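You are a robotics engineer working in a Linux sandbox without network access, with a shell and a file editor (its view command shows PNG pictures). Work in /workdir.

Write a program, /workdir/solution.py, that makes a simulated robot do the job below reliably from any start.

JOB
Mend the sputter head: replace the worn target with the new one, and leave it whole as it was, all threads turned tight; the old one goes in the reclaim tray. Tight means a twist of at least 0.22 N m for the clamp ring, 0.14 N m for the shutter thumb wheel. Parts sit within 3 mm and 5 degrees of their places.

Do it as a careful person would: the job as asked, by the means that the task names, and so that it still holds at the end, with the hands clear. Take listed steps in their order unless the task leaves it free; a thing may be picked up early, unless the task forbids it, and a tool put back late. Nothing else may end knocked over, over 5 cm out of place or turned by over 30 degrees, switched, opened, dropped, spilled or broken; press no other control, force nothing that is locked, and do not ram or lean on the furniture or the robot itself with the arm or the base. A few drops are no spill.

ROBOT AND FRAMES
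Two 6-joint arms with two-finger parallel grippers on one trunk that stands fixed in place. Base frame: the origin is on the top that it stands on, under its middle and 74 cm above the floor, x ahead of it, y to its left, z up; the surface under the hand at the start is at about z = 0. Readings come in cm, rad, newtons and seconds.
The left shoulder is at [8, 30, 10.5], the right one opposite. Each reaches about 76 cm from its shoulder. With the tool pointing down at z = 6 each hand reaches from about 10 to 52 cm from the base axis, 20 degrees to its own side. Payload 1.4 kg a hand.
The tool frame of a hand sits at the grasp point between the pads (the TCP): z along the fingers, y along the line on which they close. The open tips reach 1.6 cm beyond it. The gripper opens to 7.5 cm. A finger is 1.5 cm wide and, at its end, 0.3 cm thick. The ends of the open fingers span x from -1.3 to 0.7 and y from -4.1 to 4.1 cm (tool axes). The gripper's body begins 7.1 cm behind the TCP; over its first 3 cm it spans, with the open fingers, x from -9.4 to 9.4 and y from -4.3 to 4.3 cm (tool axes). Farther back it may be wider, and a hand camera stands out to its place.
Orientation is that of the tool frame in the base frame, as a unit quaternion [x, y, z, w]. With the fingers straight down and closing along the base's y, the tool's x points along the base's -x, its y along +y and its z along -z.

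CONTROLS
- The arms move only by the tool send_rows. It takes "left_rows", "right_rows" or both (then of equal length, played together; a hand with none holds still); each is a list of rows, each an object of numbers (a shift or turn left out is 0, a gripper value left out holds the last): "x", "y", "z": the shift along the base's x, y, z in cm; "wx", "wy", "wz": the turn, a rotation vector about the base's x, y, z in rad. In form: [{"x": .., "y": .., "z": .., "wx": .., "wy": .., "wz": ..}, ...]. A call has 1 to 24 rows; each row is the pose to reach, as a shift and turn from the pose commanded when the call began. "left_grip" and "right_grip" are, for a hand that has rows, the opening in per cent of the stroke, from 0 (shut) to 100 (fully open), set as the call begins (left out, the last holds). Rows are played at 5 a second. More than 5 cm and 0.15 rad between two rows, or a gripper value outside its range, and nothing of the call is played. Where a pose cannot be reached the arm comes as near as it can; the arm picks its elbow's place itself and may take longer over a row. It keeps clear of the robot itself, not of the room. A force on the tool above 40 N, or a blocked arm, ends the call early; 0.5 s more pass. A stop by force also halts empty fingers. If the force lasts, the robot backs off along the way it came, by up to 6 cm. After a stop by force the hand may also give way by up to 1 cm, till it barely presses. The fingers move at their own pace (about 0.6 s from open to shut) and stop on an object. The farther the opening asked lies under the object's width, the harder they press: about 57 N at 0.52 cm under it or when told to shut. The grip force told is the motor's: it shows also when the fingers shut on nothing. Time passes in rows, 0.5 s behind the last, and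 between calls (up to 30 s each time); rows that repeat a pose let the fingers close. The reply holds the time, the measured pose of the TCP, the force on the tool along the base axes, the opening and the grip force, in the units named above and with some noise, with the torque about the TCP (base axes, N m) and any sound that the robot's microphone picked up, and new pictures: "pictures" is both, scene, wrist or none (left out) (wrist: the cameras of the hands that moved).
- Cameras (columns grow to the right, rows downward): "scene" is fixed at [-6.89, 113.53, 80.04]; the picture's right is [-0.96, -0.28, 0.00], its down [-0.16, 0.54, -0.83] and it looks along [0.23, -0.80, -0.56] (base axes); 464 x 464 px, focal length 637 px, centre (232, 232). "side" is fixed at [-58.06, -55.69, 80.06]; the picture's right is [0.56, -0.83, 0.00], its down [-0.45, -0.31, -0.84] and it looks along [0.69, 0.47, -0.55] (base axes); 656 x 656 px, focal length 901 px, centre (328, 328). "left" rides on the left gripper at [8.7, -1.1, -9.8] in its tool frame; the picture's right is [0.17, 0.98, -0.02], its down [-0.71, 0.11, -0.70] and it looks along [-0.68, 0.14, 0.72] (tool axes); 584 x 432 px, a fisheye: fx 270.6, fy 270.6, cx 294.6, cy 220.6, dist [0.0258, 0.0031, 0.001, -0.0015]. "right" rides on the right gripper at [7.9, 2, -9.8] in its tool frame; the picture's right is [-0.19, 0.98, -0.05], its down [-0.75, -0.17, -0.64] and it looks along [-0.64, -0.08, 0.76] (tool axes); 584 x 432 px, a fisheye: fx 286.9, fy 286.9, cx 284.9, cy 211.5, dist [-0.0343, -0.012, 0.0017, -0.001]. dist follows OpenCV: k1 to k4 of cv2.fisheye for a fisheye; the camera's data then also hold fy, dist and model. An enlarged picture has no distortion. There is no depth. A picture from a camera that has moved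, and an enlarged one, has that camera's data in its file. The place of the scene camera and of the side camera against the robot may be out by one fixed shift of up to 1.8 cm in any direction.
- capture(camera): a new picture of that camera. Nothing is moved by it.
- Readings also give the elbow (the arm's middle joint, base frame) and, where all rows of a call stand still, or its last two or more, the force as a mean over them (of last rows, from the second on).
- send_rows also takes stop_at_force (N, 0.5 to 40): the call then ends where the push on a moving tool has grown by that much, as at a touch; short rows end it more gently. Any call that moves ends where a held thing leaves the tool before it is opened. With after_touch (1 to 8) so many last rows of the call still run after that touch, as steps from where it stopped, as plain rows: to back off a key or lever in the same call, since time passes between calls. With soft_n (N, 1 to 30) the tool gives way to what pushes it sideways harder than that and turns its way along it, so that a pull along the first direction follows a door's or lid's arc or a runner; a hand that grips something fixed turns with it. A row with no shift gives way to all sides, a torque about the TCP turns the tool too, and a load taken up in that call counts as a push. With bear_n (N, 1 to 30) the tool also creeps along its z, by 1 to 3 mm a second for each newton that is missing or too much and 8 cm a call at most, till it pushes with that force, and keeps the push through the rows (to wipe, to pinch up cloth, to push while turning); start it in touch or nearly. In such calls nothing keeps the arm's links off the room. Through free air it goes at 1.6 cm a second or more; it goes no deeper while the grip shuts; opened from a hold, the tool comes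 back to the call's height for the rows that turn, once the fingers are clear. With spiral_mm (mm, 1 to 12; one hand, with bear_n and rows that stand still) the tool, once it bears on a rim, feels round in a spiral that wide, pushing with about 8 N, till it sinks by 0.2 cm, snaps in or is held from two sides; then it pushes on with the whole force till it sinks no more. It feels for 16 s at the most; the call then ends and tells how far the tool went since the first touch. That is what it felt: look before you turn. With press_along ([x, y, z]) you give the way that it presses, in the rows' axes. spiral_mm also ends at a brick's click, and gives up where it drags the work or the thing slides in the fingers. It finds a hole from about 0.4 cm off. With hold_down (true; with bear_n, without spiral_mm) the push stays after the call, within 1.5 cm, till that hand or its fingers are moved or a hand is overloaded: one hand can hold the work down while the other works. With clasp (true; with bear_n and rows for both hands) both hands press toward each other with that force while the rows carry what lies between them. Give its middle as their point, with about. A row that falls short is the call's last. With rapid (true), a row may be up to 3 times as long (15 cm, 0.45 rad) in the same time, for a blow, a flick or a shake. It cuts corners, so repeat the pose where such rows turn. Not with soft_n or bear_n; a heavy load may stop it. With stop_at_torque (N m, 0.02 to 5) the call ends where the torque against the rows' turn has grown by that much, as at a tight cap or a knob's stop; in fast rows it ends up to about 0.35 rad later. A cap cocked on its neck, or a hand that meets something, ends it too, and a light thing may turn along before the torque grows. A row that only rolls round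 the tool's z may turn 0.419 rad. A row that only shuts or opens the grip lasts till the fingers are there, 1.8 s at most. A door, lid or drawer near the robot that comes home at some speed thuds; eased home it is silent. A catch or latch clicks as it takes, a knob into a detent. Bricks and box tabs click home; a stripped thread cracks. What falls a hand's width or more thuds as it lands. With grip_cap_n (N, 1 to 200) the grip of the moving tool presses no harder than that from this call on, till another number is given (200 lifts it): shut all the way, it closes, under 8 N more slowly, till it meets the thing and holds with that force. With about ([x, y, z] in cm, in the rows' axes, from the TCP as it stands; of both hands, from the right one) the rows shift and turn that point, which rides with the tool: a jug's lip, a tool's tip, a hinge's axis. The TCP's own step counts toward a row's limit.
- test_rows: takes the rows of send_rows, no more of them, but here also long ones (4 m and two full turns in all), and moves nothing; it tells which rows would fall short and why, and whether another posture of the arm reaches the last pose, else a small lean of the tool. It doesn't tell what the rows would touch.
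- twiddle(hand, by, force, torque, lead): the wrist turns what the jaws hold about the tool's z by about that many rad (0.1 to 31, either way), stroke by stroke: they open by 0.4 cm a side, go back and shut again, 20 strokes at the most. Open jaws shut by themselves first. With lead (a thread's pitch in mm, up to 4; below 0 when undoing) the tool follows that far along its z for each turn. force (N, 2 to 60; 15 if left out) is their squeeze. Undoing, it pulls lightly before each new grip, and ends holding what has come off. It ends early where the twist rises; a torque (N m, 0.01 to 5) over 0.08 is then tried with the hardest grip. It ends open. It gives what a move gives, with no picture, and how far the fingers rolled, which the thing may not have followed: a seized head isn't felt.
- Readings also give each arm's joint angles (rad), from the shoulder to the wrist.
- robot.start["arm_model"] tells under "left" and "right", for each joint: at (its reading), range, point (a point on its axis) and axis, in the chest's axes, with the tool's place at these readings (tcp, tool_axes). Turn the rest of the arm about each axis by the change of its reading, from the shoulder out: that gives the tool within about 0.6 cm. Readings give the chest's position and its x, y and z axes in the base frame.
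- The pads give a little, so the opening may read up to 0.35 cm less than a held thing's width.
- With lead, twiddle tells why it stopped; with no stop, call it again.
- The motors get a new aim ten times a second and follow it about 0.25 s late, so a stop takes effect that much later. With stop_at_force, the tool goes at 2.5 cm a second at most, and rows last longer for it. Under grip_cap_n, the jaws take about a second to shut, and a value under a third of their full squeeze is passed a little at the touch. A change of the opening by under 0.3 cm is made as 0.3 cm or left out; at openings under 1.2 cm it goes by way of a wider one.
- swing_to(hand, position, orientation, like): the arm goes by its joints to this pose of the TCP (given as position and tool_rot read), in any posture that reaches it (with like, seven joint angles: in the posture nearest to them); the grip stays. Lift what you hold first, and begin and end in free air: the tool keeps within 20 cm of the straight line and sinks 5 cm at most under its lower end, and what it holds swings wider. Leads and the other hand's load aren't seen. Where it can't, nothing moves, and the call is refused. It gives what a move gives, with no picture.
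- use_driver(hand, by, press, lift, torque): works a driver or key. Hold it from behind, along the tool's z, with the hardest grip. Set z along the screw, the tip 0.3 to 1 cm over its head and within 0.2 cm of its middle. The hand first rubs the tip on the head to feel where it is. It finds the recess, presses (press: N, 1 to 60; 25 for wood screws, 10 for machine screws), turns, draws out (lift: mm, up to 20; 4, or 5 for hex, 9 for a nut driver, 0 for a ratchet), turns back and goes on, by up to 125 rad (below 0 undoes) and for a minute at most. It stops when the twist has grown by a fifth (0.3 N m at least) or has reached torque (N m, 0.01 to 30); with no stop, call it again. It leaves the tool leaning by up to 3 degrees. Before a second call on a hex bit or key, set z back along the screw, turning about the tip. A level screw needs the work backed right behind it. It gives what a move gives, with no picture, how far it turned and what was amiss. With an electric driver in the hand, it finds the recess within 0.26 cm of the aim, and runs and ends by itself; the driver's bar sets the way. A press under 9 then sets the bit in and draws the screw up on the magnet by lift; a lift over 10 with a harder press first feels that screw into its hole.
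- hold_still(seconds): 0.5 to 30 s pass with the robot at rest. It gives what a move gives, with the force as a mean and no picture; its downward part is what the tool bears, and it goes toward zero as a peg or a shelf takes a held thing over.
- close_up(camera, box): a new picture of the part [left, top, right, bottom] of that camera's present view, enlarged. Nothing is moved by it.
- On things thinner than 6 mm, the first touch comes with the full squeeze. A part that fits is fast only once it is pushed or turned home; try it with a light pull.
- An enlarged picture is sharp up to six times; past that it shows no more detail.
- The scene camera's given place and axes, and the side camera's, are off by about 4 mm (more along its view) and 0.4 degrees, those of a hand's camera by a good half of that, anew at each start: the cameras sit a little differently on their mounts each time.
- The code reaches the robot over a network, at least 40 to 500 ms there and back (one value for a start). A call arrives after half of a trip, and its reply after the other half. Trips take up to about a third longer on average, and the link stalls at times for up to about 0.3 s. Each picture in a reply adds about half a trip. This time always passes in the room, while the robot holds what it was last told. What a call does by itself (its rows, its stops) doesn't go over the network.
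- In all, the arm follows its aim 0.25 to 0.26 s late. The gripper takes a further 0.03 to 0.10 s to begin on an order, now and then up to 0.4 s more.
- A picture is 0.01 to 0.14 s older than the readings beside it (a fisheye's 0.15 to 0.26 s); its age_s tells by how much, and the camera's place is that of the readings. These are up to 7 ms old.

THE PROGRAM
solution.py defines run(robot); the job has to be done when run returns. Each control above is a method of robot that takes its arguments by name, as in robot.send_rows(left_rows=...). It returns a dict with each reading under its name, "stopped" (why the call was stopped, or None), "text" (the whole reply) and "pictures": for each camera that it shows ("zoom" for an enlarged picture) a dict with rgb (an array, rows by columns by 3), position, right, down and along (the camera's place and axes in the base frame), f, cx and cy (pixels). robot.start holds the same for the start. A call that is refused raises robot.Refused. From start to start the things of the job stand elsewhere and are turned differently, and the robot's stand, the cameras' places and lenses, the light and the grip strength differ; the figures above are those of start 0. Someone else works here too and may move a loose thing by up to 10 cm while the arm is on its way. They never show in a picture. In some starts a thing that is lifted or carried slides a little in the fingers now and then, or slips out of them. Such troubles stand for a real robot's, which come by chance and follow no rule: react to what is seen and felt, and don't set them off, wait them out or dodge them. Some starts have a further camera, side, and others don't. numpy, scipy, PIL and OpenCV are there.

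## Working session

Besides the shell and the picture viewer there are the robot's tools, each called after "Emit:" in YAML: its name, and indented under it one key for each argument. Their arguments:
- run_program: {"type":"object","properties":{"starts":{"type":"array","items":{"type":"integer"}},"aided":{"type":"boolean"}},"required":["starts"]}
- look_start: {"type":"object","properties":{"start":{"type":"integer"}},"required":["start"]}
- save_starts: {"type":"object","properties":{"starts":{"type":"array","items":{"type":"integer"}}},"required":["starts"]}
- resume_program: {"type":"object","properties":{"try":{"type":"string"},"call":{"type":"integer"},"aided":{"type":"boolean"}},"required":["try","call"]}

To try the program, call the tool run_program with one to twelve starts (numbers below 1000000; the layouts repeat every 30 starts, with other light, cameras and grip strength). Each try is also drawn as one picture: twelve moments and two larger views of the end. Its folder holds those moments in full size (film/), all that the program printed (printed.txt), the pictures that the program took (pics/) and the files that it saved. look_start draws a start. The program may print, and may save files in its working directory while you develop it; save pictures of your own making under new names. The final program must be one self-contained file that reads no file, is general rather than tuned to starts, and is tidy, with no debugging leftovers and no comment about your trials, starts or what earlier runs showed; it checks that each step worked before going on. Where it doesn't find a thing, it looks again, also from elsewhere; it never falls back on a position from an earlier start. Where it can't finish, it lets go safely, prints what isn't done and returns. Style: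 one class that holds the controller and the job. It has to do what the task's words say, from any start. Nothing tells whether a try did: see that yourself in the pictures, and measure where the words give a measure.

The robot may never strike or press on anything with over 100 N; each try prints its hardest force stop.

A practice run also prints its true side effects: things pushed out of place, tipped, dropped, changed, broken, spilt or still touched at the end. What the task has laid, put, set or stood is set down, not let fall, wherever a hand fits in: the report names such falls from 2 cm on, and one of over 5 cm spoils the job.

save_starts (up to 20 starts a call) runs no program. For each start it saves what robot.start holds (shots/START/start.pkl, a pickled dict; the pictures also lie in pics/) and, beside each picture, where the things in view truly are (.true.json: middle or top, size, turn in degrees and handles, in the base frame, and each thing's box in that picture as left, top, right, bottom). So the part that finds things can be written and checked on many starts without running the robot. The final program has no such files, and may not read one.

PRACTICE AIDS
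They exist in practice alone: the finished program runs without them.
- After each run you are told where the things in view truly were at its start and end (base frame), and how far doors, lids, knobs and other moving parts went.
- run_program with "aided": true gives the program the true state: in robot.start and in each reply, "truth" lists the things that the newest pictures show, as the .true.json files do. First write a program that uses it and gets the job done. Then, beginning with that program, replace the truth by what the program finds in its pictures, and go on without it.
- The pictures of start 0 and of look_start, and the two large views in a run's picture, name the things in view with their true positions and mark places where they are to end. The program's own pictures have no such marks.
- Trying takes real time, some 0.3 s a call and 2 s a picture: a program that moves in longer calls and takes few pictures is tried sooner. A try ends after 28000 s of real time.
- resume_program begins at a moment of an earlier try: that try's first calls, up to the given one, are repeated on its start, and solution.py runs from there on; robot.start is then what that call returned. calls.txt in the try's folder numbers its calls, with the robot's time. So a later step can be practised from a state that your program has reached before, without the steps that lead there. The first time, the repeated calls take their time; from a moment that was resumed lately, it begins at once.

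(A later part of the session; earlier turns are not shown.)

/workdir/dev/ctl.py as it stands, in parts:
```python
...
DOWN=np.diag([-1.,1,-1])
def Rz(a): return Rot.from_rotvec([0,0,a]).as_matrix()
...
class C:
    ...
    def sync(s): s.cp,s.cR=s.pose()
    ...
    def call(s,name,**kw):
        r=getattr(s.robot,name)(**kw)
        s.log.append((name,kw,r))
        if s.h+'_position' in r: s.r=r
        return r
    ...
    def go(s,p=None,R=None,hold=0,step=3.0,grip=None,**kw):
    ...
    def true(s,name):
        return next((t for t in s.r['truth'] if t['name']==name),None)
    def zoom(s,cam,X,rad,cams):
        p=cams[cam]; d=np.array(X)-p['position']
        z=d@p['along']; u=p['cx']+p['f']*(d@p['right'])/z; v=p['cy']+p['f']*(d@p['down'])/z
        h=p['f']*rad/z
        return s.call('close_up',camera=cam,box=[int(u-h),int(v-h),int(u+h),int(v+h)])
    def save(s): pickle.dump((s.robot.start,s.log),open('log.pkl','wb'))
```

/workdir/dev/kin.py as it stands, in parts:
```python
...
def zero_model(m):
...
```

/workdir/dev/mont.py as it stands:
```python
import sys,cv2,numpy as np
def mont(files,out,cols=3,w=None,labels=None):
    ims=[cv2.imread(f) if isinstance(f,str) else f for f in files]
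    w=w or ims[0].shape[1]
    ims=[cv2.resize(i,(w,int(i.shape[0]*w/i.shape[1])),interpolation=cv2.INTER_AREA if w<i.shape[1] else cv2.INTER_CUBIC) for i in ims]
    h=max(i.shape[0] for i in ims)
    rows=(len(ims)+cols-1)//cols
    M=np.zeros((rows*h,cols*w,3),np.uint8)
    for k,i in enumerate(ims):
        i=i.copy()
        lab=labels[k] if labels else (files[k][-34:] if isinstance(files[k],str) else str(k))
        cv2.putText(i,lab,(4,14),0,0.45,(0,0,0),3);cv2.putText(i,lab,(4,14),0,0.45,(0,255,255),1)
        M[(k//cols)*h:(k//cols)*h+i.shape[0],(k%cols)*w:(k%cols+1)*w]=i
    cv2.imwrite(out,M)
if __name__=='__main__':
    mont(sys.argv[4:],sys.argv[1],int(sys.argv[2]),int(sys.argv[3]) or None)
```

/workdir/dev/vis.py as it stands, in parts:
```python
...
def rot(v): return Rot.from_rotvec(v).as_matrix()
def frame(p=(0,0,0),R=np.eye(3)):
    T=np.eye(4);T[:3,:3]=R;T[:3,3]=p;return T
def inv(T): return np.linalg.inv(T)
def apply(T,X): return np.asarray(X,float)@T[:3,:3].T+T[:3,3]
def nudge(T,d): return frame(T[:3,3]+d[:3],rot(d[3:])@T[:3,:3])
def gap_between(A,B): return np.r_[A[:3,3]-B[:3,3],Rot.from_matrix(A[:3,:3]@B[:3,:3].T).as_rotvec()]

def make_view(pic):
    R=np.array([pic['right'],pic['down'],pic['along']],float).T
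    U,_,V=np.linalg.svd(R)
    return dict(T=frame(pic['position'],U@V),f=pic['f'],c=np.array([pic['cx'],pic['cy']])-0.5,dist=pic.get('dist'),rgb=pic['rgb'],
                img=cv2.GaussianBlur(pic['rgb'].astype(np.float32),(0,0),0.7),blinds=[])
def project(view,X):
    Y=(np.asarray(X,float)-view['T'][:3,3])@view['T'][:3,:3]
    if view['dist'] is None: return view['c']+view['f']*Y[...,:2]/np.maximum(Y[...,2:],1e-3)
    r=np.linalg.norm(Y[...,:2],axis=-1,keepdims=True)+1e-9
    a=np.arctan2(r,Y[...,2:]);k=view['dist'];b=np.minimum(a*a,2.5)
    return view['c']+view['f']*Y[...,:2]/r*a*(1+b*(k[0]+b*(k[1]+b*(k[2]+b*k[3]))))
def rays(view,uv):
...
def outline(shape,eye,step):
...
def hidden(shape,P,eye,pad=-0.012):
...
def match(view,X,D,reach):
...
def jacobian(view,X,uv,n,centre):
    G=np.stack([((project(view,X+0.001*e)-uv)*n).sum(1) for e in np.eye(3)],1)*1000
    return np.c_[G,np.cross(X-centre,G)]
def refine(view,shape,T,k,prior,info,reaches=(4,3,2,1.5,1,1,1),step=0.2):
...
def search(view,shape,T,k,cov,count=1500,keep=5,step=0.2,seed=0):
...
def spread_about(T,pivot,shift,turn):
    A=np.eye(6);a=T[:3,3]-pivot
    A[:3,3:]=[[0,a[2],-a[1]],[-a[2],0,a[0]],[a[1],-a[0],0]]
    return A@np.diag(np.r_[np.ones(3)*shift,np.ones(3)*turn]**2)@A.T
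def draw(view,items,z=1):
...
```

View /workdir/v/a.jpg

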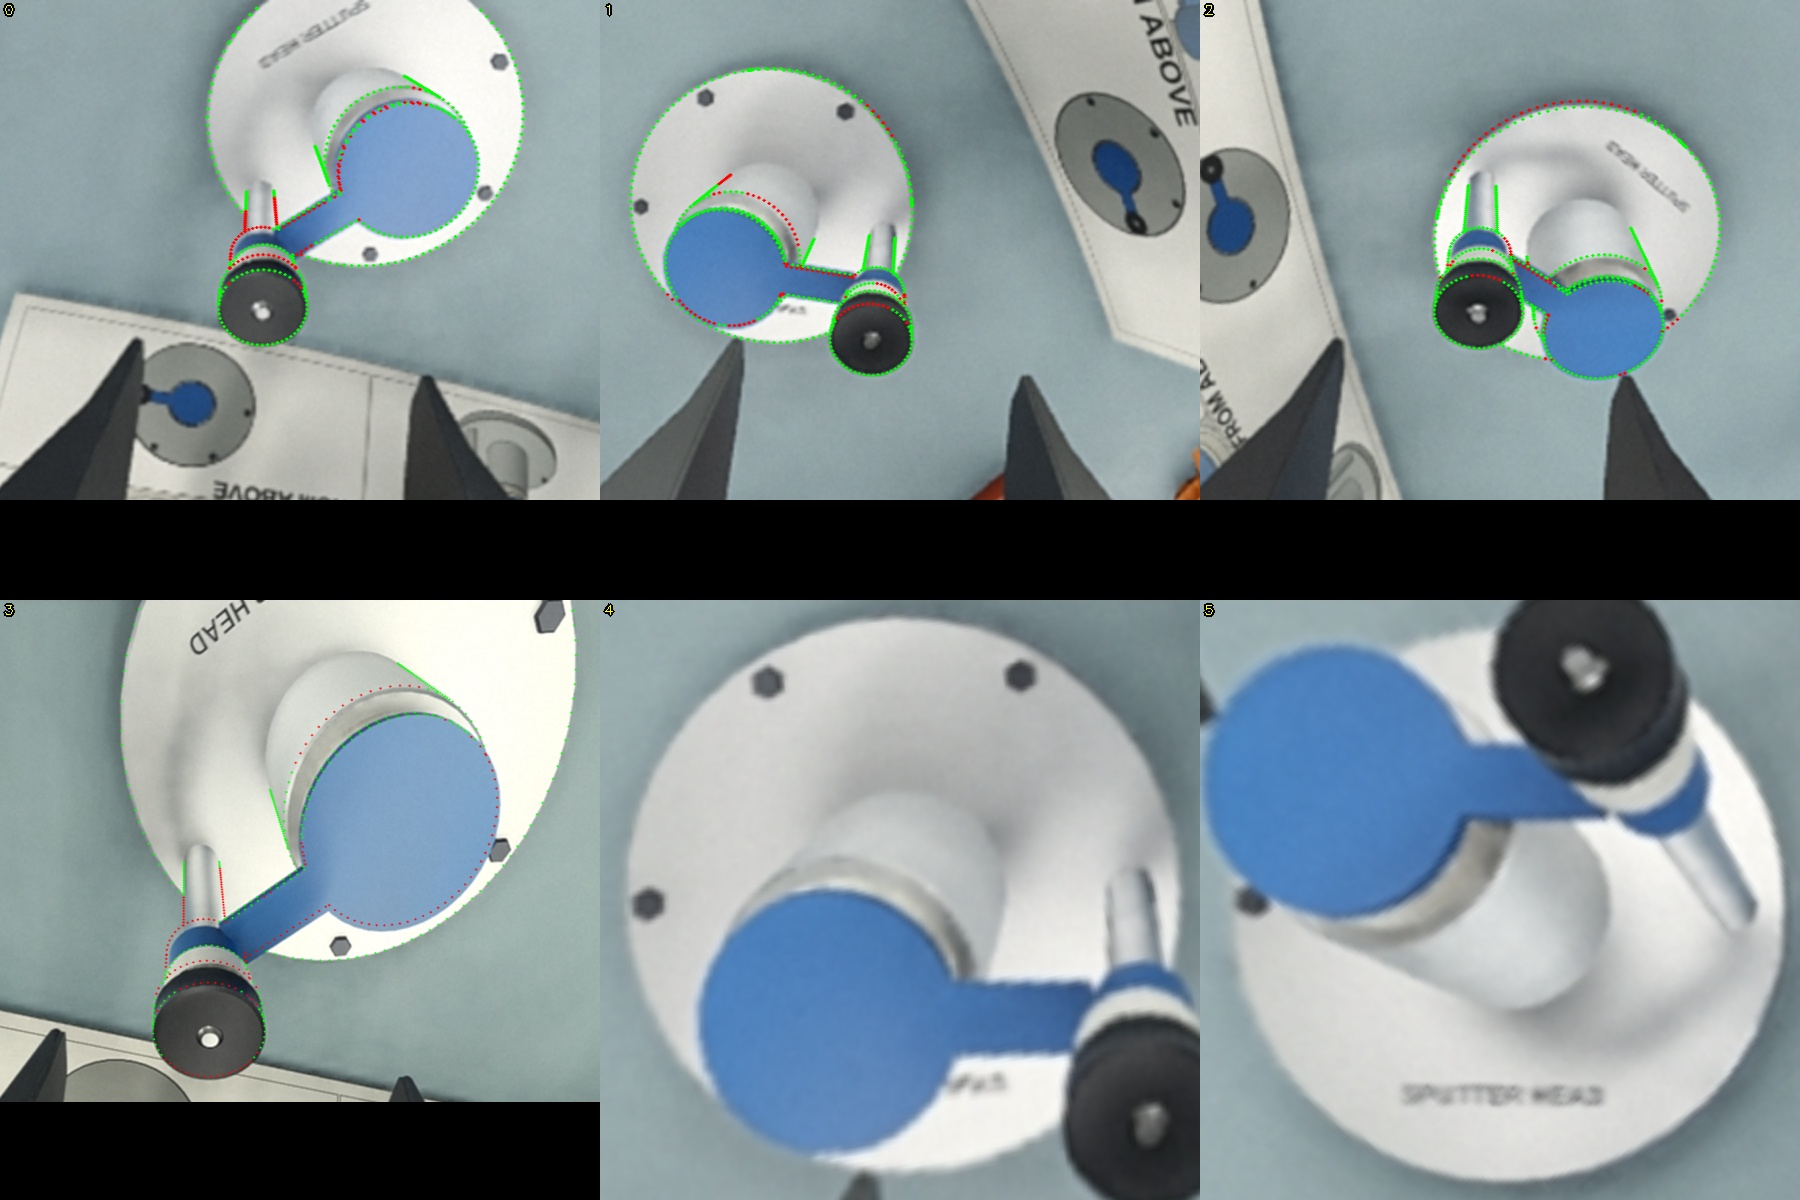

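```bash
cd /workdir && cat > dev/t2.py <<'E'
import sys,pickle,json;sys.path.insert(0,'/workdir/dev')
from vis import *
np.set_printoptions(precision=3,suppress=True,linewidth=200)
for run,z,box in (('004_start0','104',[150,40,410,300]),('003_start15','007',[200,100,400,300]),('003_start15','008',[100,0,500,250]),('005_start0','007',[200,110,360,270])):
    p=json.load(open(f'runs/{run}/pics/000_left.json'));p['rgb']=np.zeros((9,9,3),np.uint8);v=make_view(p);v['T']=np.eye(4)
    q=json.load(open(f'runs/{run}/pics/{z}_zoom.json'))
    d=rays(v,np.array([[box[0],box[1]],[box[2],box[1]],[box[0],box[3]],[box[2],box[3]]])-0.5);d=d[:,:2]/d[:,2:]
    print(d.ravel(),'zoom',np.array([-q['cx'],-q['cy'],584-q['cx'],584-q['cy']])/q['f'])
E
python3 dev/t2.py
```

```text
[-0.695 -0.868  0.532 -0.832 -0.604  0.332  0.465  0.32 ] zoom [-0.695 -0.881  0.532  0.346]
[-0.305 -0.456  0.544 -0.484 -0.297  0.352  0.529  0.373] zoom [-0.308 -0.484  0.548  0.373]
[-1.099 -1.333  1.845 -1.732 -0.774  0.17   1.154  0.196] zoom [-1.098 -2.143  2.145  1.099]
[-0.384 -0.449  0.26  -0.439 -0.367  0.192  0.249  0.188] zoom [-0.384 -0.45   0.26   0.193]
```

```bash
cd /workdir && cat >> dev/kin.py <<'E'
REF=np.array([0,0,np.pi/2,np.pi/2,np.pi/2,0])
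class Arm:
    def __init__(s,m):
        P,s.A,tcp,s.R0=zero_model(m); s.P=P+[0,0,10.5]; s.tcp=tcp+[0,0,10.5]
        s.rng=np.array(m['range'])[[0,1,3,4,5,6]]
    def fk(s,q,full=False):
        R=np.eye(3);t=np.zeros(3);ps=[];ax=[]
        Qs=Rot.from_rotvec(s.A*(q-REF)[:,None]).as_matrix()
        for i in range(6):
            ps.append(R@s.P[i]+t);ax.append(R@s.A[i]);Q=Qs[i]
            t=t+R@(s.P[i]-Q@s.P[i]);R=R@Q
        p=R@s.tcp+t;ps=np.array(ps);ax=np.array(ax)
        J=np.c_[np.cross(ax,p-ps),ax].T
        return (p,R@s.R0,J,ps,ax) if full else (p,R@s.R0,J)
    def ik(s,p,R,q):
        for i in range(20):
            a,B,J=s.fk(q); d=np.linalg.solve(J,np.r_[p-a,Rot.from_matrix(R@B.T).as_rotvec()]);q=q+d*min(1,0.5/(np.abs(d).max()+1e-9))
            if np.abs(d).max()<1e-6:break
        return q
E
cat > solution.py <<'E'
import sys; sys.path.insert(0,'/workdir/dev')
from ctl import *
from kin import Arm
import vis
def run(robot):
    c=C(robot); cams=robot.start['pictures']
    H=np.array(c.true('head flange')['centre']); H[2]=0
    h='left' if H[1]>0 else 'right'; c.h=h; c.sync()
    arm=Arm(robot.start['arm_model'][h]); b=arm.P[0]
    az=np.arctan2(*(H-b)[1::-1]); rng=np.random.default_rng(1)
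    try:
        c.zoom('side',H+[0,0,5],9,cams); c.zoom('scene',H+[0,0,5],9,cams)
        c.go(c.cp+[-3,0,4],DOWN); c.go([28,b[1],17.5],DOWN)
        for i in range(30):
            p=H+np.r_[rng.uniform(-5,5,2),rng.uniform(17,19)]
            roll=1.75*np.sin(i*0.7)
            lean=rng.uniform(-0.05,0.05)
            for _ in range(30):
                a=np.arctan2(*(p-b)[1::-1])
                R=Rz(a)@vis.rot([0,-lean,0])@Rz(roll)@DOWN
                q=arm.ik(p,R,np.array(c.r[h+'_joint angles'])[[0,1,3,4,5,6]])
                if q[3]<1.5: break
                lean+=0.03
            r=c.go(p,R,hold=2,pictures='wrist',grip=(7.5,4.5,2.5,0)[i%4])
            v=vis.make_view(r['pictures'][h])
            a=np.linspace(0,6.3,12)
            uv=vis.project(v,np.r_[H+np.c_[8.5*np.cos(a),8.5*np.sin(a),0*a],[np.array(c.true('shutter thumb wheel')['centre'])+[0,0,1]],[p]])
            lo=np.maximum(uv.min(0)-10,[60,20]);hi=np.minimum(uv.max(0)+15,[524,420])
            if i%2==0 or i<8: c.call('close_up',camera=h,box=[int(x) for x in np.r_[lo,hi]])
    finally: c.save()
E
```

```text
(no output)
```

Emit:
run_program:
  starts: [30,17,2]
  aided: true

```text
start 30: the program ran to its end; ended at 101 s after 53 calls; force stops 0; side effects: none; picture: runs/006_start30/film.png
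truly, at the start (base frame, cm): head flange middle [26.0, 16.2, 6.0], turned -52.0 degrees; new target middle [27.0, 47.1, 1.4], turned -43.0 degrees; aperture ring middle [26.0, 16.2, 7.0], turned -52.0 degrees; shutter middle [27.4, 14.5, 8.8], turned -52.0 degrees; friction collar middle [29.6, 11.7, 10.1], turned -52.0 degrees; cathode shield middle [26.0, 16.2, 4.1], turned -52.0 degrees; shutter thumb wheel middle [29.6, 11.6, 11.2], turned -52.0 degrees; spu scrap top [21.7, -12.3, 0.4], turned -79.0 degrees; orange duster middle [36.6, -24.6, 2.1], its own corners [[35.8, -22.5, 0.1], [34.6, -33.4, 0.3], [32.1, -17.9, 1.1], [40.2, -14.6, 0.1]], 18% lying open; leaflet middle [49.2, 16.6, 13.1], turned -103.0 degrees; spares board middle [31.5, 46.9, 0.4], turned -105.0 degrees; reclaim tray middle [21.7, -12.3, 1.2], turned -79.0 degrees; jar lid middle [68.4, -8.4, 8.0], turned 54.0 degrees; sample jar middle [68.4, -8.4, 4.2], turned 54.0 degrees; code reader book-in key middle [79.2, 13.8, 2.9], slid to -0.0 (shut 0.0, open 0.3)
truly, at the end (base frame, cm): head flange middle [26.0, 16.2, 6.0], turned -52.0 degrees; new target middle [27.0, 47.1, 1.4], turned -43.0 degrees; aperture ring middle [26.0, 16.2, 7.0], turned -52.0 degrees; shutter middle [27.4, 14.5, 8.8], turned -52.0 degrees; friction collar middle [29.6, 11.7, 10.1], turned -52.0 degrees; cathode shield middle [26.0, 16.2, 4.1], turned -52.0 degrees; shutter thumb wheel middle [29.6, 11.6, 11.2], turned -52.0 degrees; spu scrap top [21.7, -12.3, 0.4], turned -79.0 degrees; orange duster middle [36.6, -24.6, 2.1], its own corners [[35.8, -22.5, 0.1], [34.6, -33.4, 0.3], [32.1, -17.9, 1.1], [40.2, -14.6, 0.1]], 18% lying open; leaflet middle [49.2, 16.6, 13.1], turned -103.0 degrees;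 reclaim tray middle [21.7, -12.3, 1.2], turned -79.0 degrees; jar lid middle [68.4, -8.4, 8.0], turned 54.0 degrees; spares board middle [31.5, 46.9, 0.4], turned -105.0 degrees; sample jar middle [68.4, -8.4, 4.2], turned 54.0 degrees
truly, parts that move: code reader book-in key slides from 0 (shut) to 3 (open) mm: -0 at the start, -0 to -0 on the way, -0 at the end

start 17: the program ran to its end; ended at 87 s after 53 calls; force stops 0; side effects: none; picture: runs/006_start17/film.png
truly, at the start (base frame, cm): head flange middle [14.9, -10.4, 5.9], turned -95.0 degrees; new target middle [26.7, 15.1, 0.0], turned 62.0 degrees; aperture ring middle [14.9, -10.4, 6.9], turned -95.0 degrees; shutter middle [14.7, -12.8, 8.9], turned -95.0 degrees; friction collar middle [14.3, -16.7, 10.3], turned -95.0 degrees; cathode shield middle [14.9, -10.4, 3.8], turned -95.0 degrees; shutter thumb wheel middle [14.3, -16.8, 11.5], turned -95.0 degrees; spu scrap top [26.0, -41.7, -0.3], turned -69.0 degrees; leaflet middle [48.5, -16.6, 12.3], turned -93.0 degrees; reclaim tray middle [26.0, -41.7, 0.6], turned -69.0 degrees; spares board middle [18.2, 15.9, -0.3], turned -124.0 degrees; orange duster middle [44.6, -51.3, 1.5], its own corners [[43.4, -49.4, -0.5], [44.6, -60.3, -0.4], [38.7, -45.8, 0.5], [46.0, -40.8, -0.6]], 18% lying open; jar lid middle [74.1, -22.0, 8.0], turned 48.0 degrees; sample jar middle [74.1, -22.0, 3.9], turned 48.0 degrees; code reader book-in key middle [77.8, -4.5, 2.3], slid to -0.0 (shut 0.0, open 0.3)
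truly, at the end (base frame, cm): head flange middle [14.9, -10.4, 5.9], turned -95.0 degrees; new target middle [26.7, 15.1, 0.0], turned 62.0 degrees; aperture ring middle [14.9, -10.4, 6.9], turned -95.0 degrees; shutter middle [14.7, -12.8, 8.9], turned -95.0 degrees; friction collar middle [14.3, -16.7, 10.3], turned -95.0 degrees; cathode shield middle [14.9, -10.4, 3.8], turned -95.0 degrees; shutter thumb wheel middle [14.3, -16.8, 11.5], turned -95.0 degrees; spu scrap top [26.0, -41.7, -0.3], turned -69.0 degrees; spares board middle [18.2, 15.9, -0.3], turned -124.0 degrees; leaflet middle [48.5, -16.6, 12.3], turned -93.0 degrees; reclaim tray middle [26.0, -41.7, 0.6], turned -69.0 degrees
truly, parts that move: code reader book-in key slides from 0 (shut) to 3 (open) mm: -0 at the start, -0 to -0 on the way, -0 at the end

start 2: the program ran to its end; ended at 91 s after 53 calls; force stops 0; side effects: none; picture: runs/006_start2/film.png
truly, at the start (base frame, cm): head flange middle [24.4, 10.7, 5.4], turned -78.0 degrees; new target middle [33.9, 37.1, 0.5], turned -32.0 degrees; aperture ring middle [24.4, 10.7, 6.4], turned -78.0 degrees; shutter middle [24.9, 8.5, 8.4], turned -78.0 degrees; friction collar middle [25.7, 4.8, 9.7], turned -78.0 degrees; cathode shield middle [24.4, 10.7, 3.4], turned -78.0 degrees; shutter thumb wheel middle [25.7, 4.7, 10.9], turned -78.0 degrees; spu scrap top [21.3, -9.4, -0.5], turned -129.0 degrees; orange duster middle [40.6, -30.2, 1.2], its own corners [[39.8, -28.1, -0.8], [38.6, -39.0, -0.6], [36.0, -23.6, 0.2], [44.1, -20.3, -0.8]], 18% lying open; spares board middle [32.1, 38.8, -0.5], turned -110.0 degrees; leaflet middle [48.1, 5.1, 11.9], turned -93.0 degrees; reclaim tray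 middle [21.3, -9.4, 0.3], turned -129.0 degrees; jar lid middle [75.1, -12.6, 8.0], turned -31.0 degrees; sample jar middle [75.1, -12.6, 3.8], turned -31.0 degrees
truly, at the end (base frame, cm): head flange middle [24.4, 10.7, 5.4], turned -78.0 degrees; new target middle [33.9, 37.1, 0.5], turned -32.0 degrees; aperture ring middle [24.4, 10.7, 6.4], turned -78.0 degrees; shutter middle [24.9, 8.5, 8.4], turned -78.0 degrees; friction collar middle [25.7, 4.8, 9.7], turned -78.0 degrees; cathode shield middle [24.4, 10.7, 3.4], turned -78.0 degrees; shutter thumb wheel middle [25.7, 4.7, 10.9], turned -78.0 degrees; spu scrap top [21.3, -9.4, -0.5], turned -129.0 degrees; orange duster middle [40.6, -30.2, 1.2], its own corners [[39.8, -28.1, -0.8], [38.6, -39.0, -0.6], [36.0, -23.6, 0.2], [44.1, -20.3, -0.8]], 18% lying open; reclaim tray middle [21.3, -9.4, 0.3], turned -129.0 degrees; leaflet middle [48.1, 5.1, 11.9], turned -93.0 degrees; spares board middle [32.1, 38.8, -0.5], turned -110.0 degrees; jar lid middle [75.1, -12.6, 8.0], turned -31.0 degrees; sample jar middle [75.1, -12.6, 3.8], turned -31.0 degrees
```

```bash
cd /workdir && cat > dev/ba.py <<'E'
from vis import *
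def bundle(obs,fn,par,free,iters=8,reaches=(3,2,2,1.5,1.5,1,1,1),verbose=True):
    """obs: list of [view,T,k,key]; fn(par,key)->shape"""
    for it in range(iters):
        reach=reaches[min(it,len(reaches)-1)]
        A=np.eye(len(free))*100;b=np.zeros(len(free));keep=[];sc=[]
        for o in obs:
            v,T,k,key=o[:4]
            sh=fn(par,key);eye=apply(inv(T),v['T'][:3,3])/k
            P,D,I=outline(sh,eye,0.2);X=apply(T,P*k)
            ok=~hidden(sh,P,eye)
            for s2,B,kk in v['blinds']: ok&=~hidden(s2,apply(inv(B),X)/kk,apply(inv(B),v['T'][:3,3])/kk,0.05)
            uv=project(v,X);h,w=v['img'].shape[:2]
            ok&=(uv[:,0]>3)&(uv[:,0]<w-4)&(uv[:,1]>3)&(uv[:,1]<h-4)
            X=X[ok];uv,n,d,w=match(v,X,D[ok]@T[:3,:3].T,reach)
            J=jacobian(v,X,uv,n,T[:3,3]);K=[]
            for f in free:
                P2=outline(fn({**par,f:par[f]+1e-6},key),eye,0.2)[0]
                K.append((((P2-P)[ok]*k*1e6)@T[:3,:3].T*J[:,:3]).sum(1) if P2.shape==P.shape else np.zeros(len(X)))
            K=np.array(K).T;ww=w/(1+(d/(0.6*reach))**2)
            Hi=np.linalg.inv(J.T@(J*ww[:,None])+np.diag([4,4,4,400,400,400]));C=J.T@(K*ww[:,None]);g=J.T@(ww*d)
            A+=K.T@(K*ww[:,None])-C.T@Hi@C;b+=K.T@(ww*d)-C.T@Hi@g;keep.append((Hi,C,g));sc.append(w.mean())
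        x=np.linalg.solve(A,b)
        for f,dx in zip(free,x):par[f]+=dx
        for o,(Hi,C,g) in zip(obs,keep): o[1]=nudge(o[1],Hi@(g-C@x))
    if verbose: print('score',np.mean(sc).round(3),{f:round(float(par[f]),3) for f in free})
    return sc
E
cat > dev/t3.py <<'E'
import sys,pickle,time;sys.path.insert(0,'/workdir/dev')
from ba import *
from mont import mont
np.set_printoptions(precision=2,suppress=True,linewidth=200)
X=6.125
par=dict(ft=1.31,fb=0.05,rp=0.63,st=7.04,at=7.95,rd=2.56,d0=8.36,d1=8.6,dx=0,hy=0.6,a0=8.45,a1=8.7,rh=1.07,h0=8.52,h1=10.07,rc=1.12,c1=10.97,w0=11.3,w1=12.33,rw=1.375,rb=0.41,Rb=6.75,b1=1.67,cx=-0.05,hx=-0.02,wi=0.34)
def fn(p,key):
    g=type('G',(),p)
    return [('tube',0,0,0,7.5,g.fb,g.ft,'tbs'),('tube',X,0,0,g.rp,1.39,8.5,'s'),('tube',0,0,2.2,2.81,1.39,g.st,'ts'),('tube',0,0,1.4,2.37,7.12,g.at,'t'),
('tube',g.dx,0,0,g.rd,g.d0,g.d1,'tb'),('box',2.4,5.1,g.hy,g.a0,g.a1,'tb'),('tube',X+g.hx,0,0,g.rh,g.h0,g.h1,'bs'),('tube',X+g.cx,0,0,g.rc,g.h1,g.c1,'bs'),('tube',X,0,g.wi,g.rw,g.w0,g.w1,'tbs')]+\
    [('tube',g.Rb*np.cos(a),g.Rb*np.sin(a),0,g.rb,1.39,g.b1,'tb') for a in np.radians([60,120,180])]
obs=[]
for run in ('006_start30','006_start17','006_start2'):
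    s,log=pickle.load(open(f'runs/{run}/log.pkl','rb'))
    f=s['truth'][0];k=(f['size'][0]+f['size'][2])/27.5;T0=frame(f['centre'][:2]+[f['foot_top_z'][0]],rot([0,0,np.radians(f['yaw'])]))
    h='left' if f['centre'][1]>0 else 'right';r0=s
    for name,kw,r in log:
        if name=='send_rows': r0=r
        for c,p in r['pictures'].items():
            v=make_view(p);far=kw.get('camera') in('side','scene')
            T,sc,H=search(v,fn(par,0),T0,k,spread_about(T0,T0[:3,3] if far else np.array(r0[h+'_position']),1.0 if far else 0.6,0.02 if far else 0.05))
            obs.append([v,T,k,0,run,h,r0,T0,'far' if far else c,sc])
    print(run,np.array([o[-1] for o in obs if o[4]==run]))
zs=[o for o in obs if o[8] in('zoom','far') and o[-1]>0.35]
bundle(zs,fn,par,list(par),14)
mont([draw(o[0],[(fn(par,0),o[1],o[2])],2) for o in [zs[i] for i in (0,4,22,27,43,50)]],'v/a.jpg',3,660)
out=[]
for o in obs:
    T,sc,H=refine(o[0],fn(par,0),o[1],o[2],o[1],np.diag([1,1,1,100,100,100]))
    out.append((o[4],o[5],{k:v for k,v in o[6].items() if k!='pictures'},o[7],o[8],sc,T,H,o[0]['T'],o[2]))
pickle.dump(out,open('v/fit.pkl','wb'))
E
time python3 dev/t3.py
```

```text
006_start30 [0.5  0.54 0.51 0.41 0.66 0.55 0.69 0.56 0.66 0.56 0.62 0.53 0.67 0.52 0.67 0.57 0.68 0.55 0.67 0.56 0.65 0.68 0.55 0.7  0.63 0.55 0.66 0.65 0.51 0.67 0.7  0.59 0.66 0.68 0.52 0.67 0.69 0.59 0.69
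 0.63 0.55 0.67 0.69 0.54 0.69 0.67 0.55 0.67 0.65 0.55 0.7 ]
006_start17 [0.5  0.48 0.65 0.53 0.69 0.61 0.59 0.51 0.65 0.56 0.67 0.59 0.63 0.58 0.62 0.53 0.54 0.42 0.59 0.5  0.64 0.64 0.56 0.58 0.62 0.56 0.68 0.6  0.54 0.57 0.63 0.56 0.59 0.7  0.61 0.63 0.61 0.53 0.6
 0.68 0.6  0.62 0.52 0.44 0.64 0.62 0.53 0.71 0.68 0.56 0.63]
006_start2 [0.37 0.5  0.58 0.47 0.62 0.55 0.68 0.57 0.64 0.54 0.61 0.52 0.64 0.46 0.64 0.56 0.64 0.53 0.64 0.53 0.61 0.64 0.55 0.7  0.61 0.52 0.62 0.64 0.52 0.62 0.68 0.56 0.63 0.62 0.47 0.65 0.68 0.61 0.7
 0.63 0.54 0.63 0.67 0.53 0.69 0.66 0.55 0.67 0.61 0.53 0.66]
score 0.659 {'ft': 1.044, 'fb': -0.11, 'rp': 0.643, 'st': 6.949, 'at': 7.858, 'rd': 2.565, 'd0': 8.266, 'd1': 8.535, 'dx': 0.026, 'hy': 0.687, 'a0': 8.365, 'a1': 8.622, 'rh': 1.033, 'h0': 8.439, 'h1': 9.97, 'rc': 1.184, 'c1': 10.97, 'w0': 11.359, 'w1': 12.222, 'rw': 1.382, 'rb': 0.427, 'Rb': 6.742, 'b1': 1.402, 'cx': -0.045, 'hx': 0.022, 'wi': 0.34}
real	0m55.902s
user	0m53.751s
sys	0m2.467s
```

View /workdir/v/a.jpg

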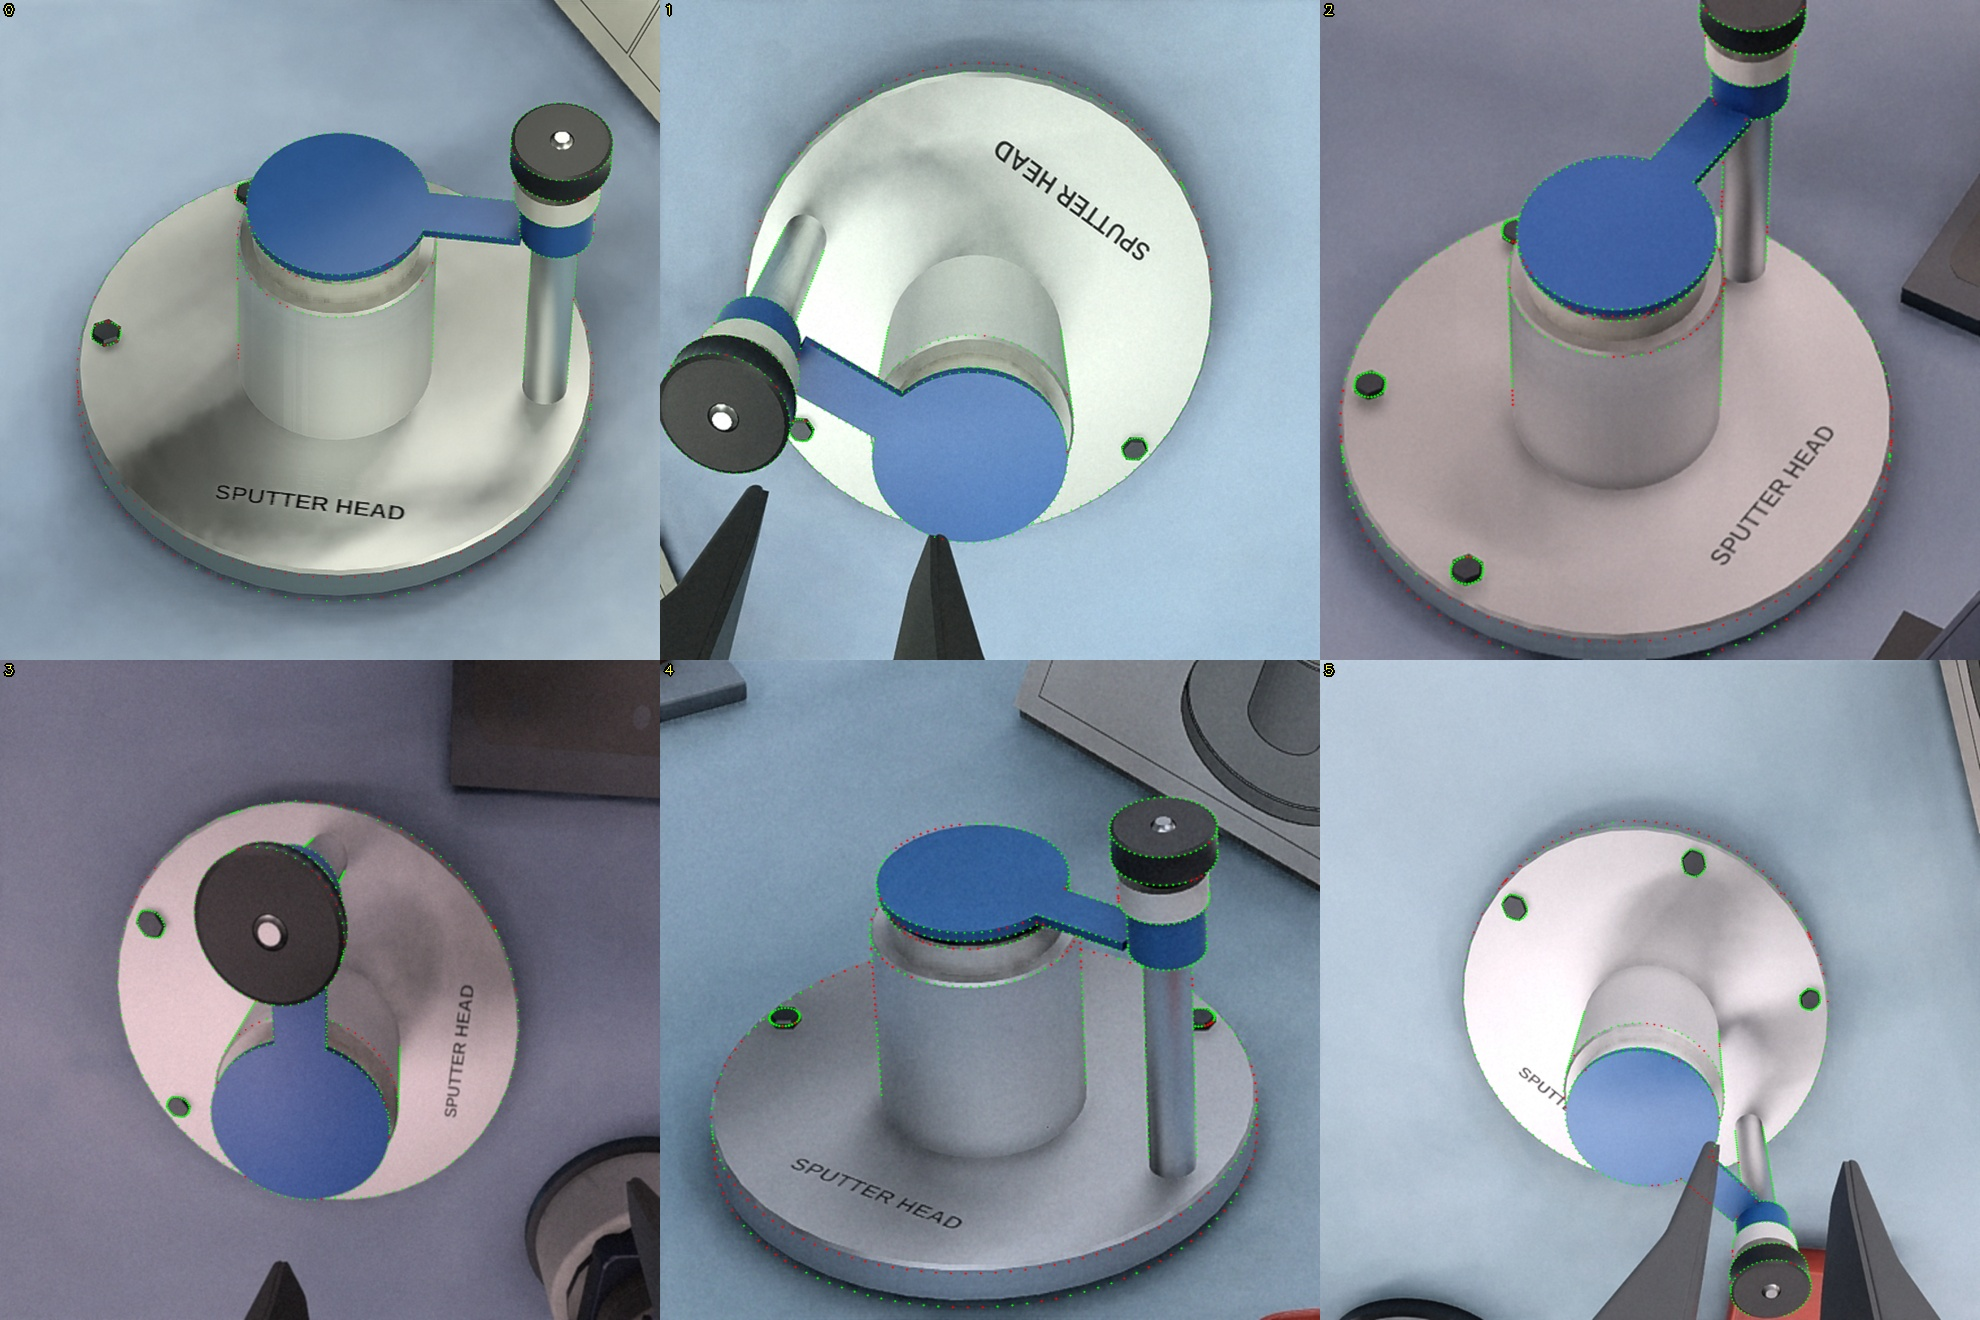

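```bash
cd /workdir && python3 - <<'E'
import re
s=open('dev/t3.py').read()
s=s.replace("par=dict(ft=1.31,fb=0.05,rp=0.63,st=7.04,at=7.95,rd=2.56,d0=8.36,d1=8.6,dx=0,hy=0.6,a0=8.45,a1=8.7,rh=1.07,h0=8.52,h1=10.07,rc=1.12,c1=10.97,w0=11.3,w1=12.33,rw=1.375,rb=0.41,Rb=6.75,b1=1.67,cx=-0.05,hx=-0.02,wi=0.34)",
"par=dict(ft=1.13,f1=1.25,rf=7.35,rp=0.64,st=7.04,at=7.95,rd=2.56,d0=8.36,d1=8.63,dx=0,hy=0.69,a0=8.45,a1=8.7,rh=1.04,h0=8.52,h1=10.07,rc=1.15,c1=10.97,w0=11.45,w1=12.31,rw=1.375,rb=0.42,Rb=6.75,b1=1.5,cx=-0.05,hx=0,wi=0.34,rt=0.2)")
s=s.replace("('tube',0,0,0,7.5,g.fb,g.ft,'tbs')","('tube',0,0,0,7.476,0,g.ft,'ts'),('tube',0,0,0,g.rf,g.ft,g.f1,'t'),('tube',X,0,0,g.rt,12,12.49,'t')").replace("g.rb,1.39","g.rb,g.f1").replace("    print(run,","    0 and print(run,")
open('dev/t3.py','w').write(s)
E
python3 dev/t3.py; cat > dev/t4.py <<'E'
import sys,pickle,time;sys.path.insert(0,'/workdir/dev')
from vis import *
from kin import Arm
np.set_printoptions(precision=2,suppress=True,linewidth=200)
out=pickle.load(open('v/fit.pkl','rb'))
m=pickle.load(open('shots/0/start.pkl','rb'))['arm_model']
for run in ('006_start30','006_start17','006_start2'):
    rows=[];prev=None;sg=np.zeros(6)
    for _,h,r,T0,c,sc,T,H,C,k in [o for o in out if o[0]==run and o[4]!='far']:
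        arm=Arm(m[h]);q=np.array(r[h+'_joint angles'])[[0,1,3,4,5,6]]
        p=np.array(r[h+'_position']);R=Rot.from_quat(r[h+'_tool_rot']).as_matrix()
        q=arm.ik(p,R,q);_,_,J,ps,ax=arm.fk(q,True)
        if c!='zoom':
            if prev is not None: sg=np.clip(sg+(q-prev)/0.01,-1,1)
            prev=q
        e=gap_between(T0@inv(T)@frame(p,R),frame(p,R))
        com=[ (ps[1]+ps[2])/2,(ps[2]+ps[3])/2,ps[4],ps[5]+R[:,2]*3];ms=[1.4,1.0,0.8,0.7]
        tau=np.array([sum(np.cross(c_-ps[j],[0,0,-9.8*m_/100])@ax[j] for i,(c_,m_) in enumerate(zip(com,ms)) if i>=min(j-1,3)) for j in range(6)])
        rows.append((c,e,J,R,p,tau,sg.copy(),T0,C,q))
    for name in ('off','flex','back','both'):
        A=[];b=[]
        for c,e,J,R,p,tau,sg,T0,C,q in rows:
            cols=[J*0.04,np.r_[R,np.zeros((3,3))]*0.25,np.r_[np.eye(3),np.zeros((3,3))]*0.04,np.r_[C[:3,3]-T0[:3,3],0,0,0][:,None]*0.002,np.r_[np.cross(R.T,p-C[:3,3]).T,R]*0.003,np.r_[np.cross([0,0,1],p-T0[:3,3]),0,0,1][:,None]*0.005]
            if name in('flex','both'): cols.append(J*tau*0.01)
            if name in('back','both'): cols.append(J*sg*0.01)
            W=1/np.r_[[0.03]*3,[0.003]*3]
            A.append(np.hstack(cols)*W[:,None]);b.append(e*W)
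        A=np.concatenate(A);b=np.concatenate(b);w=np.ones(len(b))
        for _ in range(5):
            x=np.linalg.solve(A.T@(A*w[:,None])+np.eye(A.shape[1]),A.T@(w*b));res=(b-A@x);w=1/(1+(res/3)**2)
        res=res.reshape(-1,6)/W*[10,10,10,57,57,57]
        print(run,name,'rms mm/deg',np.sqrt((res**2).mean(0)),'off',np.degrees(x[:6]*0.04),'cam',x[6:9]*0.25,'head',x[9:12]*.04,x[12:17],np.degrees(x[17:]*0.01))
    z=[i for i,r in enumerate(rows) if r[0]=='zoom']
    d=np.array([rows[i][1]-rows[i-1][1] for i in z])*[10,10,10,57,57,57];print('zoom-fish',d.mean(0),d.std(0))
    print('mean err',np.mean([r[1] for r in rows],0)*[10,10,10,57,57,57])
E
python3 dev/t4.py
```

```text
score 0.673 {'ft': 1.071, 'f1': 1.386, 'rf': 7.397, 'rp': 0.641, 'st': 7.033, 'at': 7.946, 'rd': 2.566, 'd0': 8.345, 'd1': 8.611, 'dx': 0.025, 'hy': 0.688, 'a0': 8.458, 'a1': 8.714, 'rh': 1.033, 'h0': 8.535, 'h1': 10.059, 'rc': 1.185, 'c1': 10.97, 'w0': 11.439, 'w1': 12.303, 'rw': 1.383, 'rb': 0.416, 'Rb': 6.735, 'b1': 1.552, 'cx': -0.046, 'hx': 0.019, 'wi': 0.34, 'rt': 0.197}
006_start30 off rms mm/deg [0.4  0.64 0.78 0.11 0.07 0.15] off [ 1.54  0.57  0.28  0.49  3.72 -3.5 ] cam [-0.17  0.13 -0.42] head [ 0.34 -0.26  0.01] [-3.34  0.39  0.64  0.06  1.76] []
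006_start30 flex rms mm/deg [0.4  0.66 0.72 0.12 0.1  0.15] off [ 1.53  0.93 -0.4   0.82  3.71 -3.52] cam [-0.17  0.13 -0.18] head [ 0.32 -0.25  0.01] [-3.26  0.4   0.69  0.06  1.84] [ 0.   -0.05  0.    0.5  -0.1   0.  ]
006_start30 back rms mm/deg [0.34 0.38 0.76 0.11 0.1  0.09] off [ 1.56  0.72  0.42  0.22  3.72 -3.48] cam [-0.15  0.12 -0.5 ] head [ 0.28 -0.22  0.01] [-2.82  0.4   0.5   0.07  1.74] [-0.14 -0.03  0.03  0.02  0.04 -0.03]
006_start30 both rms mm/deg [0.35 0.4  0.71 0.12 0.12 0.09] off [ 1.56  1.03 -0.2   0.48  3.71 -3.5 ] cam [-0.15  0.12 -0.32] head [ 0.27 -0.21  0.01] [-2.64  0.41  0.55  0.07  1.79] [ 0.   -0.05  0.03  0.3  -0.02  0.   -0.15 -0.01  0.02  0.03  0.04 -0.03]
zoom-fish [ 0.01  0.09 -0.69 -0.07 -0.03  0.04] [0.27 0.31 0.22 0.11 0.08 0.1 ]
mean err [ 4.85  3.13 -1.29  4.02 -0.95 -4.25]
006_start17 off rms mm/deg [0.53 0.44 1.07 0.15 0.16 0.19] off [ 0.02  0.03  0.33 -0.04 -1.29  1.79] cam [-0.04  0.15  0.08] head [-0.08 -0.13 -0.  ] [-1.26 -1.47  1.19 -0.02 -1.04] []
006_start17 flex rms mm/deg [0.53 0.45 1.04 0.15 0.17 0.19] off [ 0.01 -0.28  1.01 -0.33 -1.29  1.77] cam [-0.04  0.15 -0.09] head [-0.07 -0.11  0.  ] [-1.04 -1.55  1.13 -0.02 -1.1 ] [ 0.    0.05 -0.03 -0.29  0.08  0.  ]
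006_start17 back rms mm/deg [0.34 0.34 1.03 0.15 0.15 0.13] off [-0.    0.17  0.15 -0.02 -1.29  1.83] cam [-0.06  0.14  0.18] head [-0.1 -0.2 -0. ] [ 0.1  -1.4   1.37 -0.05 -0.9 ] [-0.13 -0.03  0.02 -0.01 -0.05  0.02]
006_start17 both rms mm/deg [0.35 0.36 1.01 0.15 0.16 0.13] off [-0.01 -0.19  1.02 -0.3  -1.29  1.81] cam [-0.06  0.14 -0.02] head [-0.1  -0.18  0.  ] [ 0.16 -1.45  1.28 -0.05 -0.94] [ 0.    0.06 -0.06 -0.36  0.02  0.   -0.13 -0.05  0.03 -0.   -0.04  0.02]
zoom-fish [-0.13 -0.06 -0.63  0.04 -0.09  0.05] [0.31 0.25 0.23 0.06 0.09 0.15]
mean err [-5.51 -0.12 -3.49  0.22  1.39 -1.95]
006_start2 off rms mm/deg [0.51 0.54 0.55 0.1  0.08 0.17] off [ 2.54 -0.22  0.36 -0.43  4.54 -2.13] cam [0.03 0.06 0.04] head [ 0.12 -0.16 -0.01] [-4.15  1.47  0.57  0.04  2.15] []
006_start2 flex rms mm/deg [0.48 0.54 0.55 0.1  0.08 0.17] off [ 2.54 -0.51  0.83 -1.01  4.55 -2.13] cam [ 0.03  0.06 -0.15] head [ 0.13 -0.18 -0.  ] [-4.14  1.46  0.54  0.04  2.15] [ 0.    0.03  0.02  0.32  0.07 -0.  ]
006_start2 back rms mm/deg [0.31 0.42 0.54 0.1  0.08 0.1 ] off [ 2.54 -0.12  0.77 -0.96  4.53 -2.26] cam [ 0.03  0.06 -0.08] head [ 0.06 -0.11 -0.  ] [-2.36  1.44  0.72  0.07  2.53] [-0.15  0.01  0.02  0.02 -0.03 -0.02]
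006_start2 both rms mm/deg [0.3  0.42 0.54 0.1  0.08 0.1 ] off [ 2.54 -0.17  0.69 -1.13  4.53 -2.26] cam [ 0.03  0.06 -0.1 ] head [ 0.06 -0.11  0.  ] [-2.28  1.44  0.71  0.07  2.53] [ 0.    0.    0.03  0.24  0.02 -0.   -0.15  0.01  0.01  0.02 -0.02 -0.02]
zoom-fish [-0.01  0.06 -0.62 -0.05 -0.03  0.08] [0.23 0.3  0.19 0.12 0.09 0.11]
mean err [ 2.77 -0.43 -3.9   3.06 -3.38 -3.75]
```

```bash
cd /workdir && cat > dev/t5.py <<'E'
import sys,pickle,time;sys.path.insert(0,'/workdir/dev')
from vis import *
from mont import mont
np.set_printoptions(precision=2,suppress=True,linewidth=200)
SEC=eval(sys.argv[1])
def drawf(v,H,gap,z=1):
    im=cv2.resize((255*(v['rgb'][...,::-1]/255.)**0.55).astype(np.uint8),None,fx=z,fy=z,interpolation=cv2.INTER_CUBIC)
    for sg in(-1,1):
        S=np.array([[(x1,u0,zz),(x1,u1,zz),(x0,u2,zz),(x0,u0,zz)] for zz,x0,x1,u0,u1,u2 in SEC]);S[...,1]=sg*(S[...,1]+gap/2)
        L=[(S[i,j],S[i,(j+1)%4]) for i in range(len(S)) for j in range(4)]+[(S[i,j],S[i+1,j]) for i in range(len(S)-1) for j in range(4)]
        for a,b in L:
            uv=(project(v,apply(H,np.linspace(a,b,10)))+.5)*z-.5
            cv2.polylines(im,[(uv*16).astype(np.int32)],False,(0,255,0) if sg>0 else (0,0,255),1,cv2.LINE_AA,4)
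    return im
ims=[]
s,log=pickle.load(open('runs/006_start2/log.pkl','rb'))
rs=[r for n,kw,r in log if 'left' in r['pictures']]
for r in (rs[8],rs[3]):
    v=make_view(r['pictures']['left']);H=frame(r['left_position'],Rot.from_quat(r['left_tool_rot']).as_matrix())@frame([-0.03,-0.06,0.05])
    ims.append(drawf(v,H,r['left_finger_gap'],2)[250:800,180:930])
s,log=pickle.load(open('runs/005_start0/log.pkl','rb'))
r=log[2][2]
H=frame(np.array(r['left_position'])+[0.65,0.5,0.2],rot(np.radians([3.7,-1.4,-4]))@Rot.from_quat(r['left_tool_rot']).as_matrix())
for i,px in((3,(262,214)),(4,(262,208))):
    v=make_view(log[i][2]['pictures']['zoom'])
    if i==3: v['c']+=np.array([260,338])*656/460-project(v,[29.65-.7,11.6-.5,8.3])
    else: v['c']+=np.array(px)*464/460-project(v,[29.65,11.6,11.95])
    ims.append(drawf(v,H,4.5,2))
mont(ims,'v/a.jpg',2,750)
E
python3 dev/t5.py "[(1.6,-0.35,0.55,0,0.3,0.3),(-0.6,-1.5,0.7,0,0.8,0.4),(-7.1,-8,1,0.3,2.8,1.5)]"
```

```text
(no output)
```

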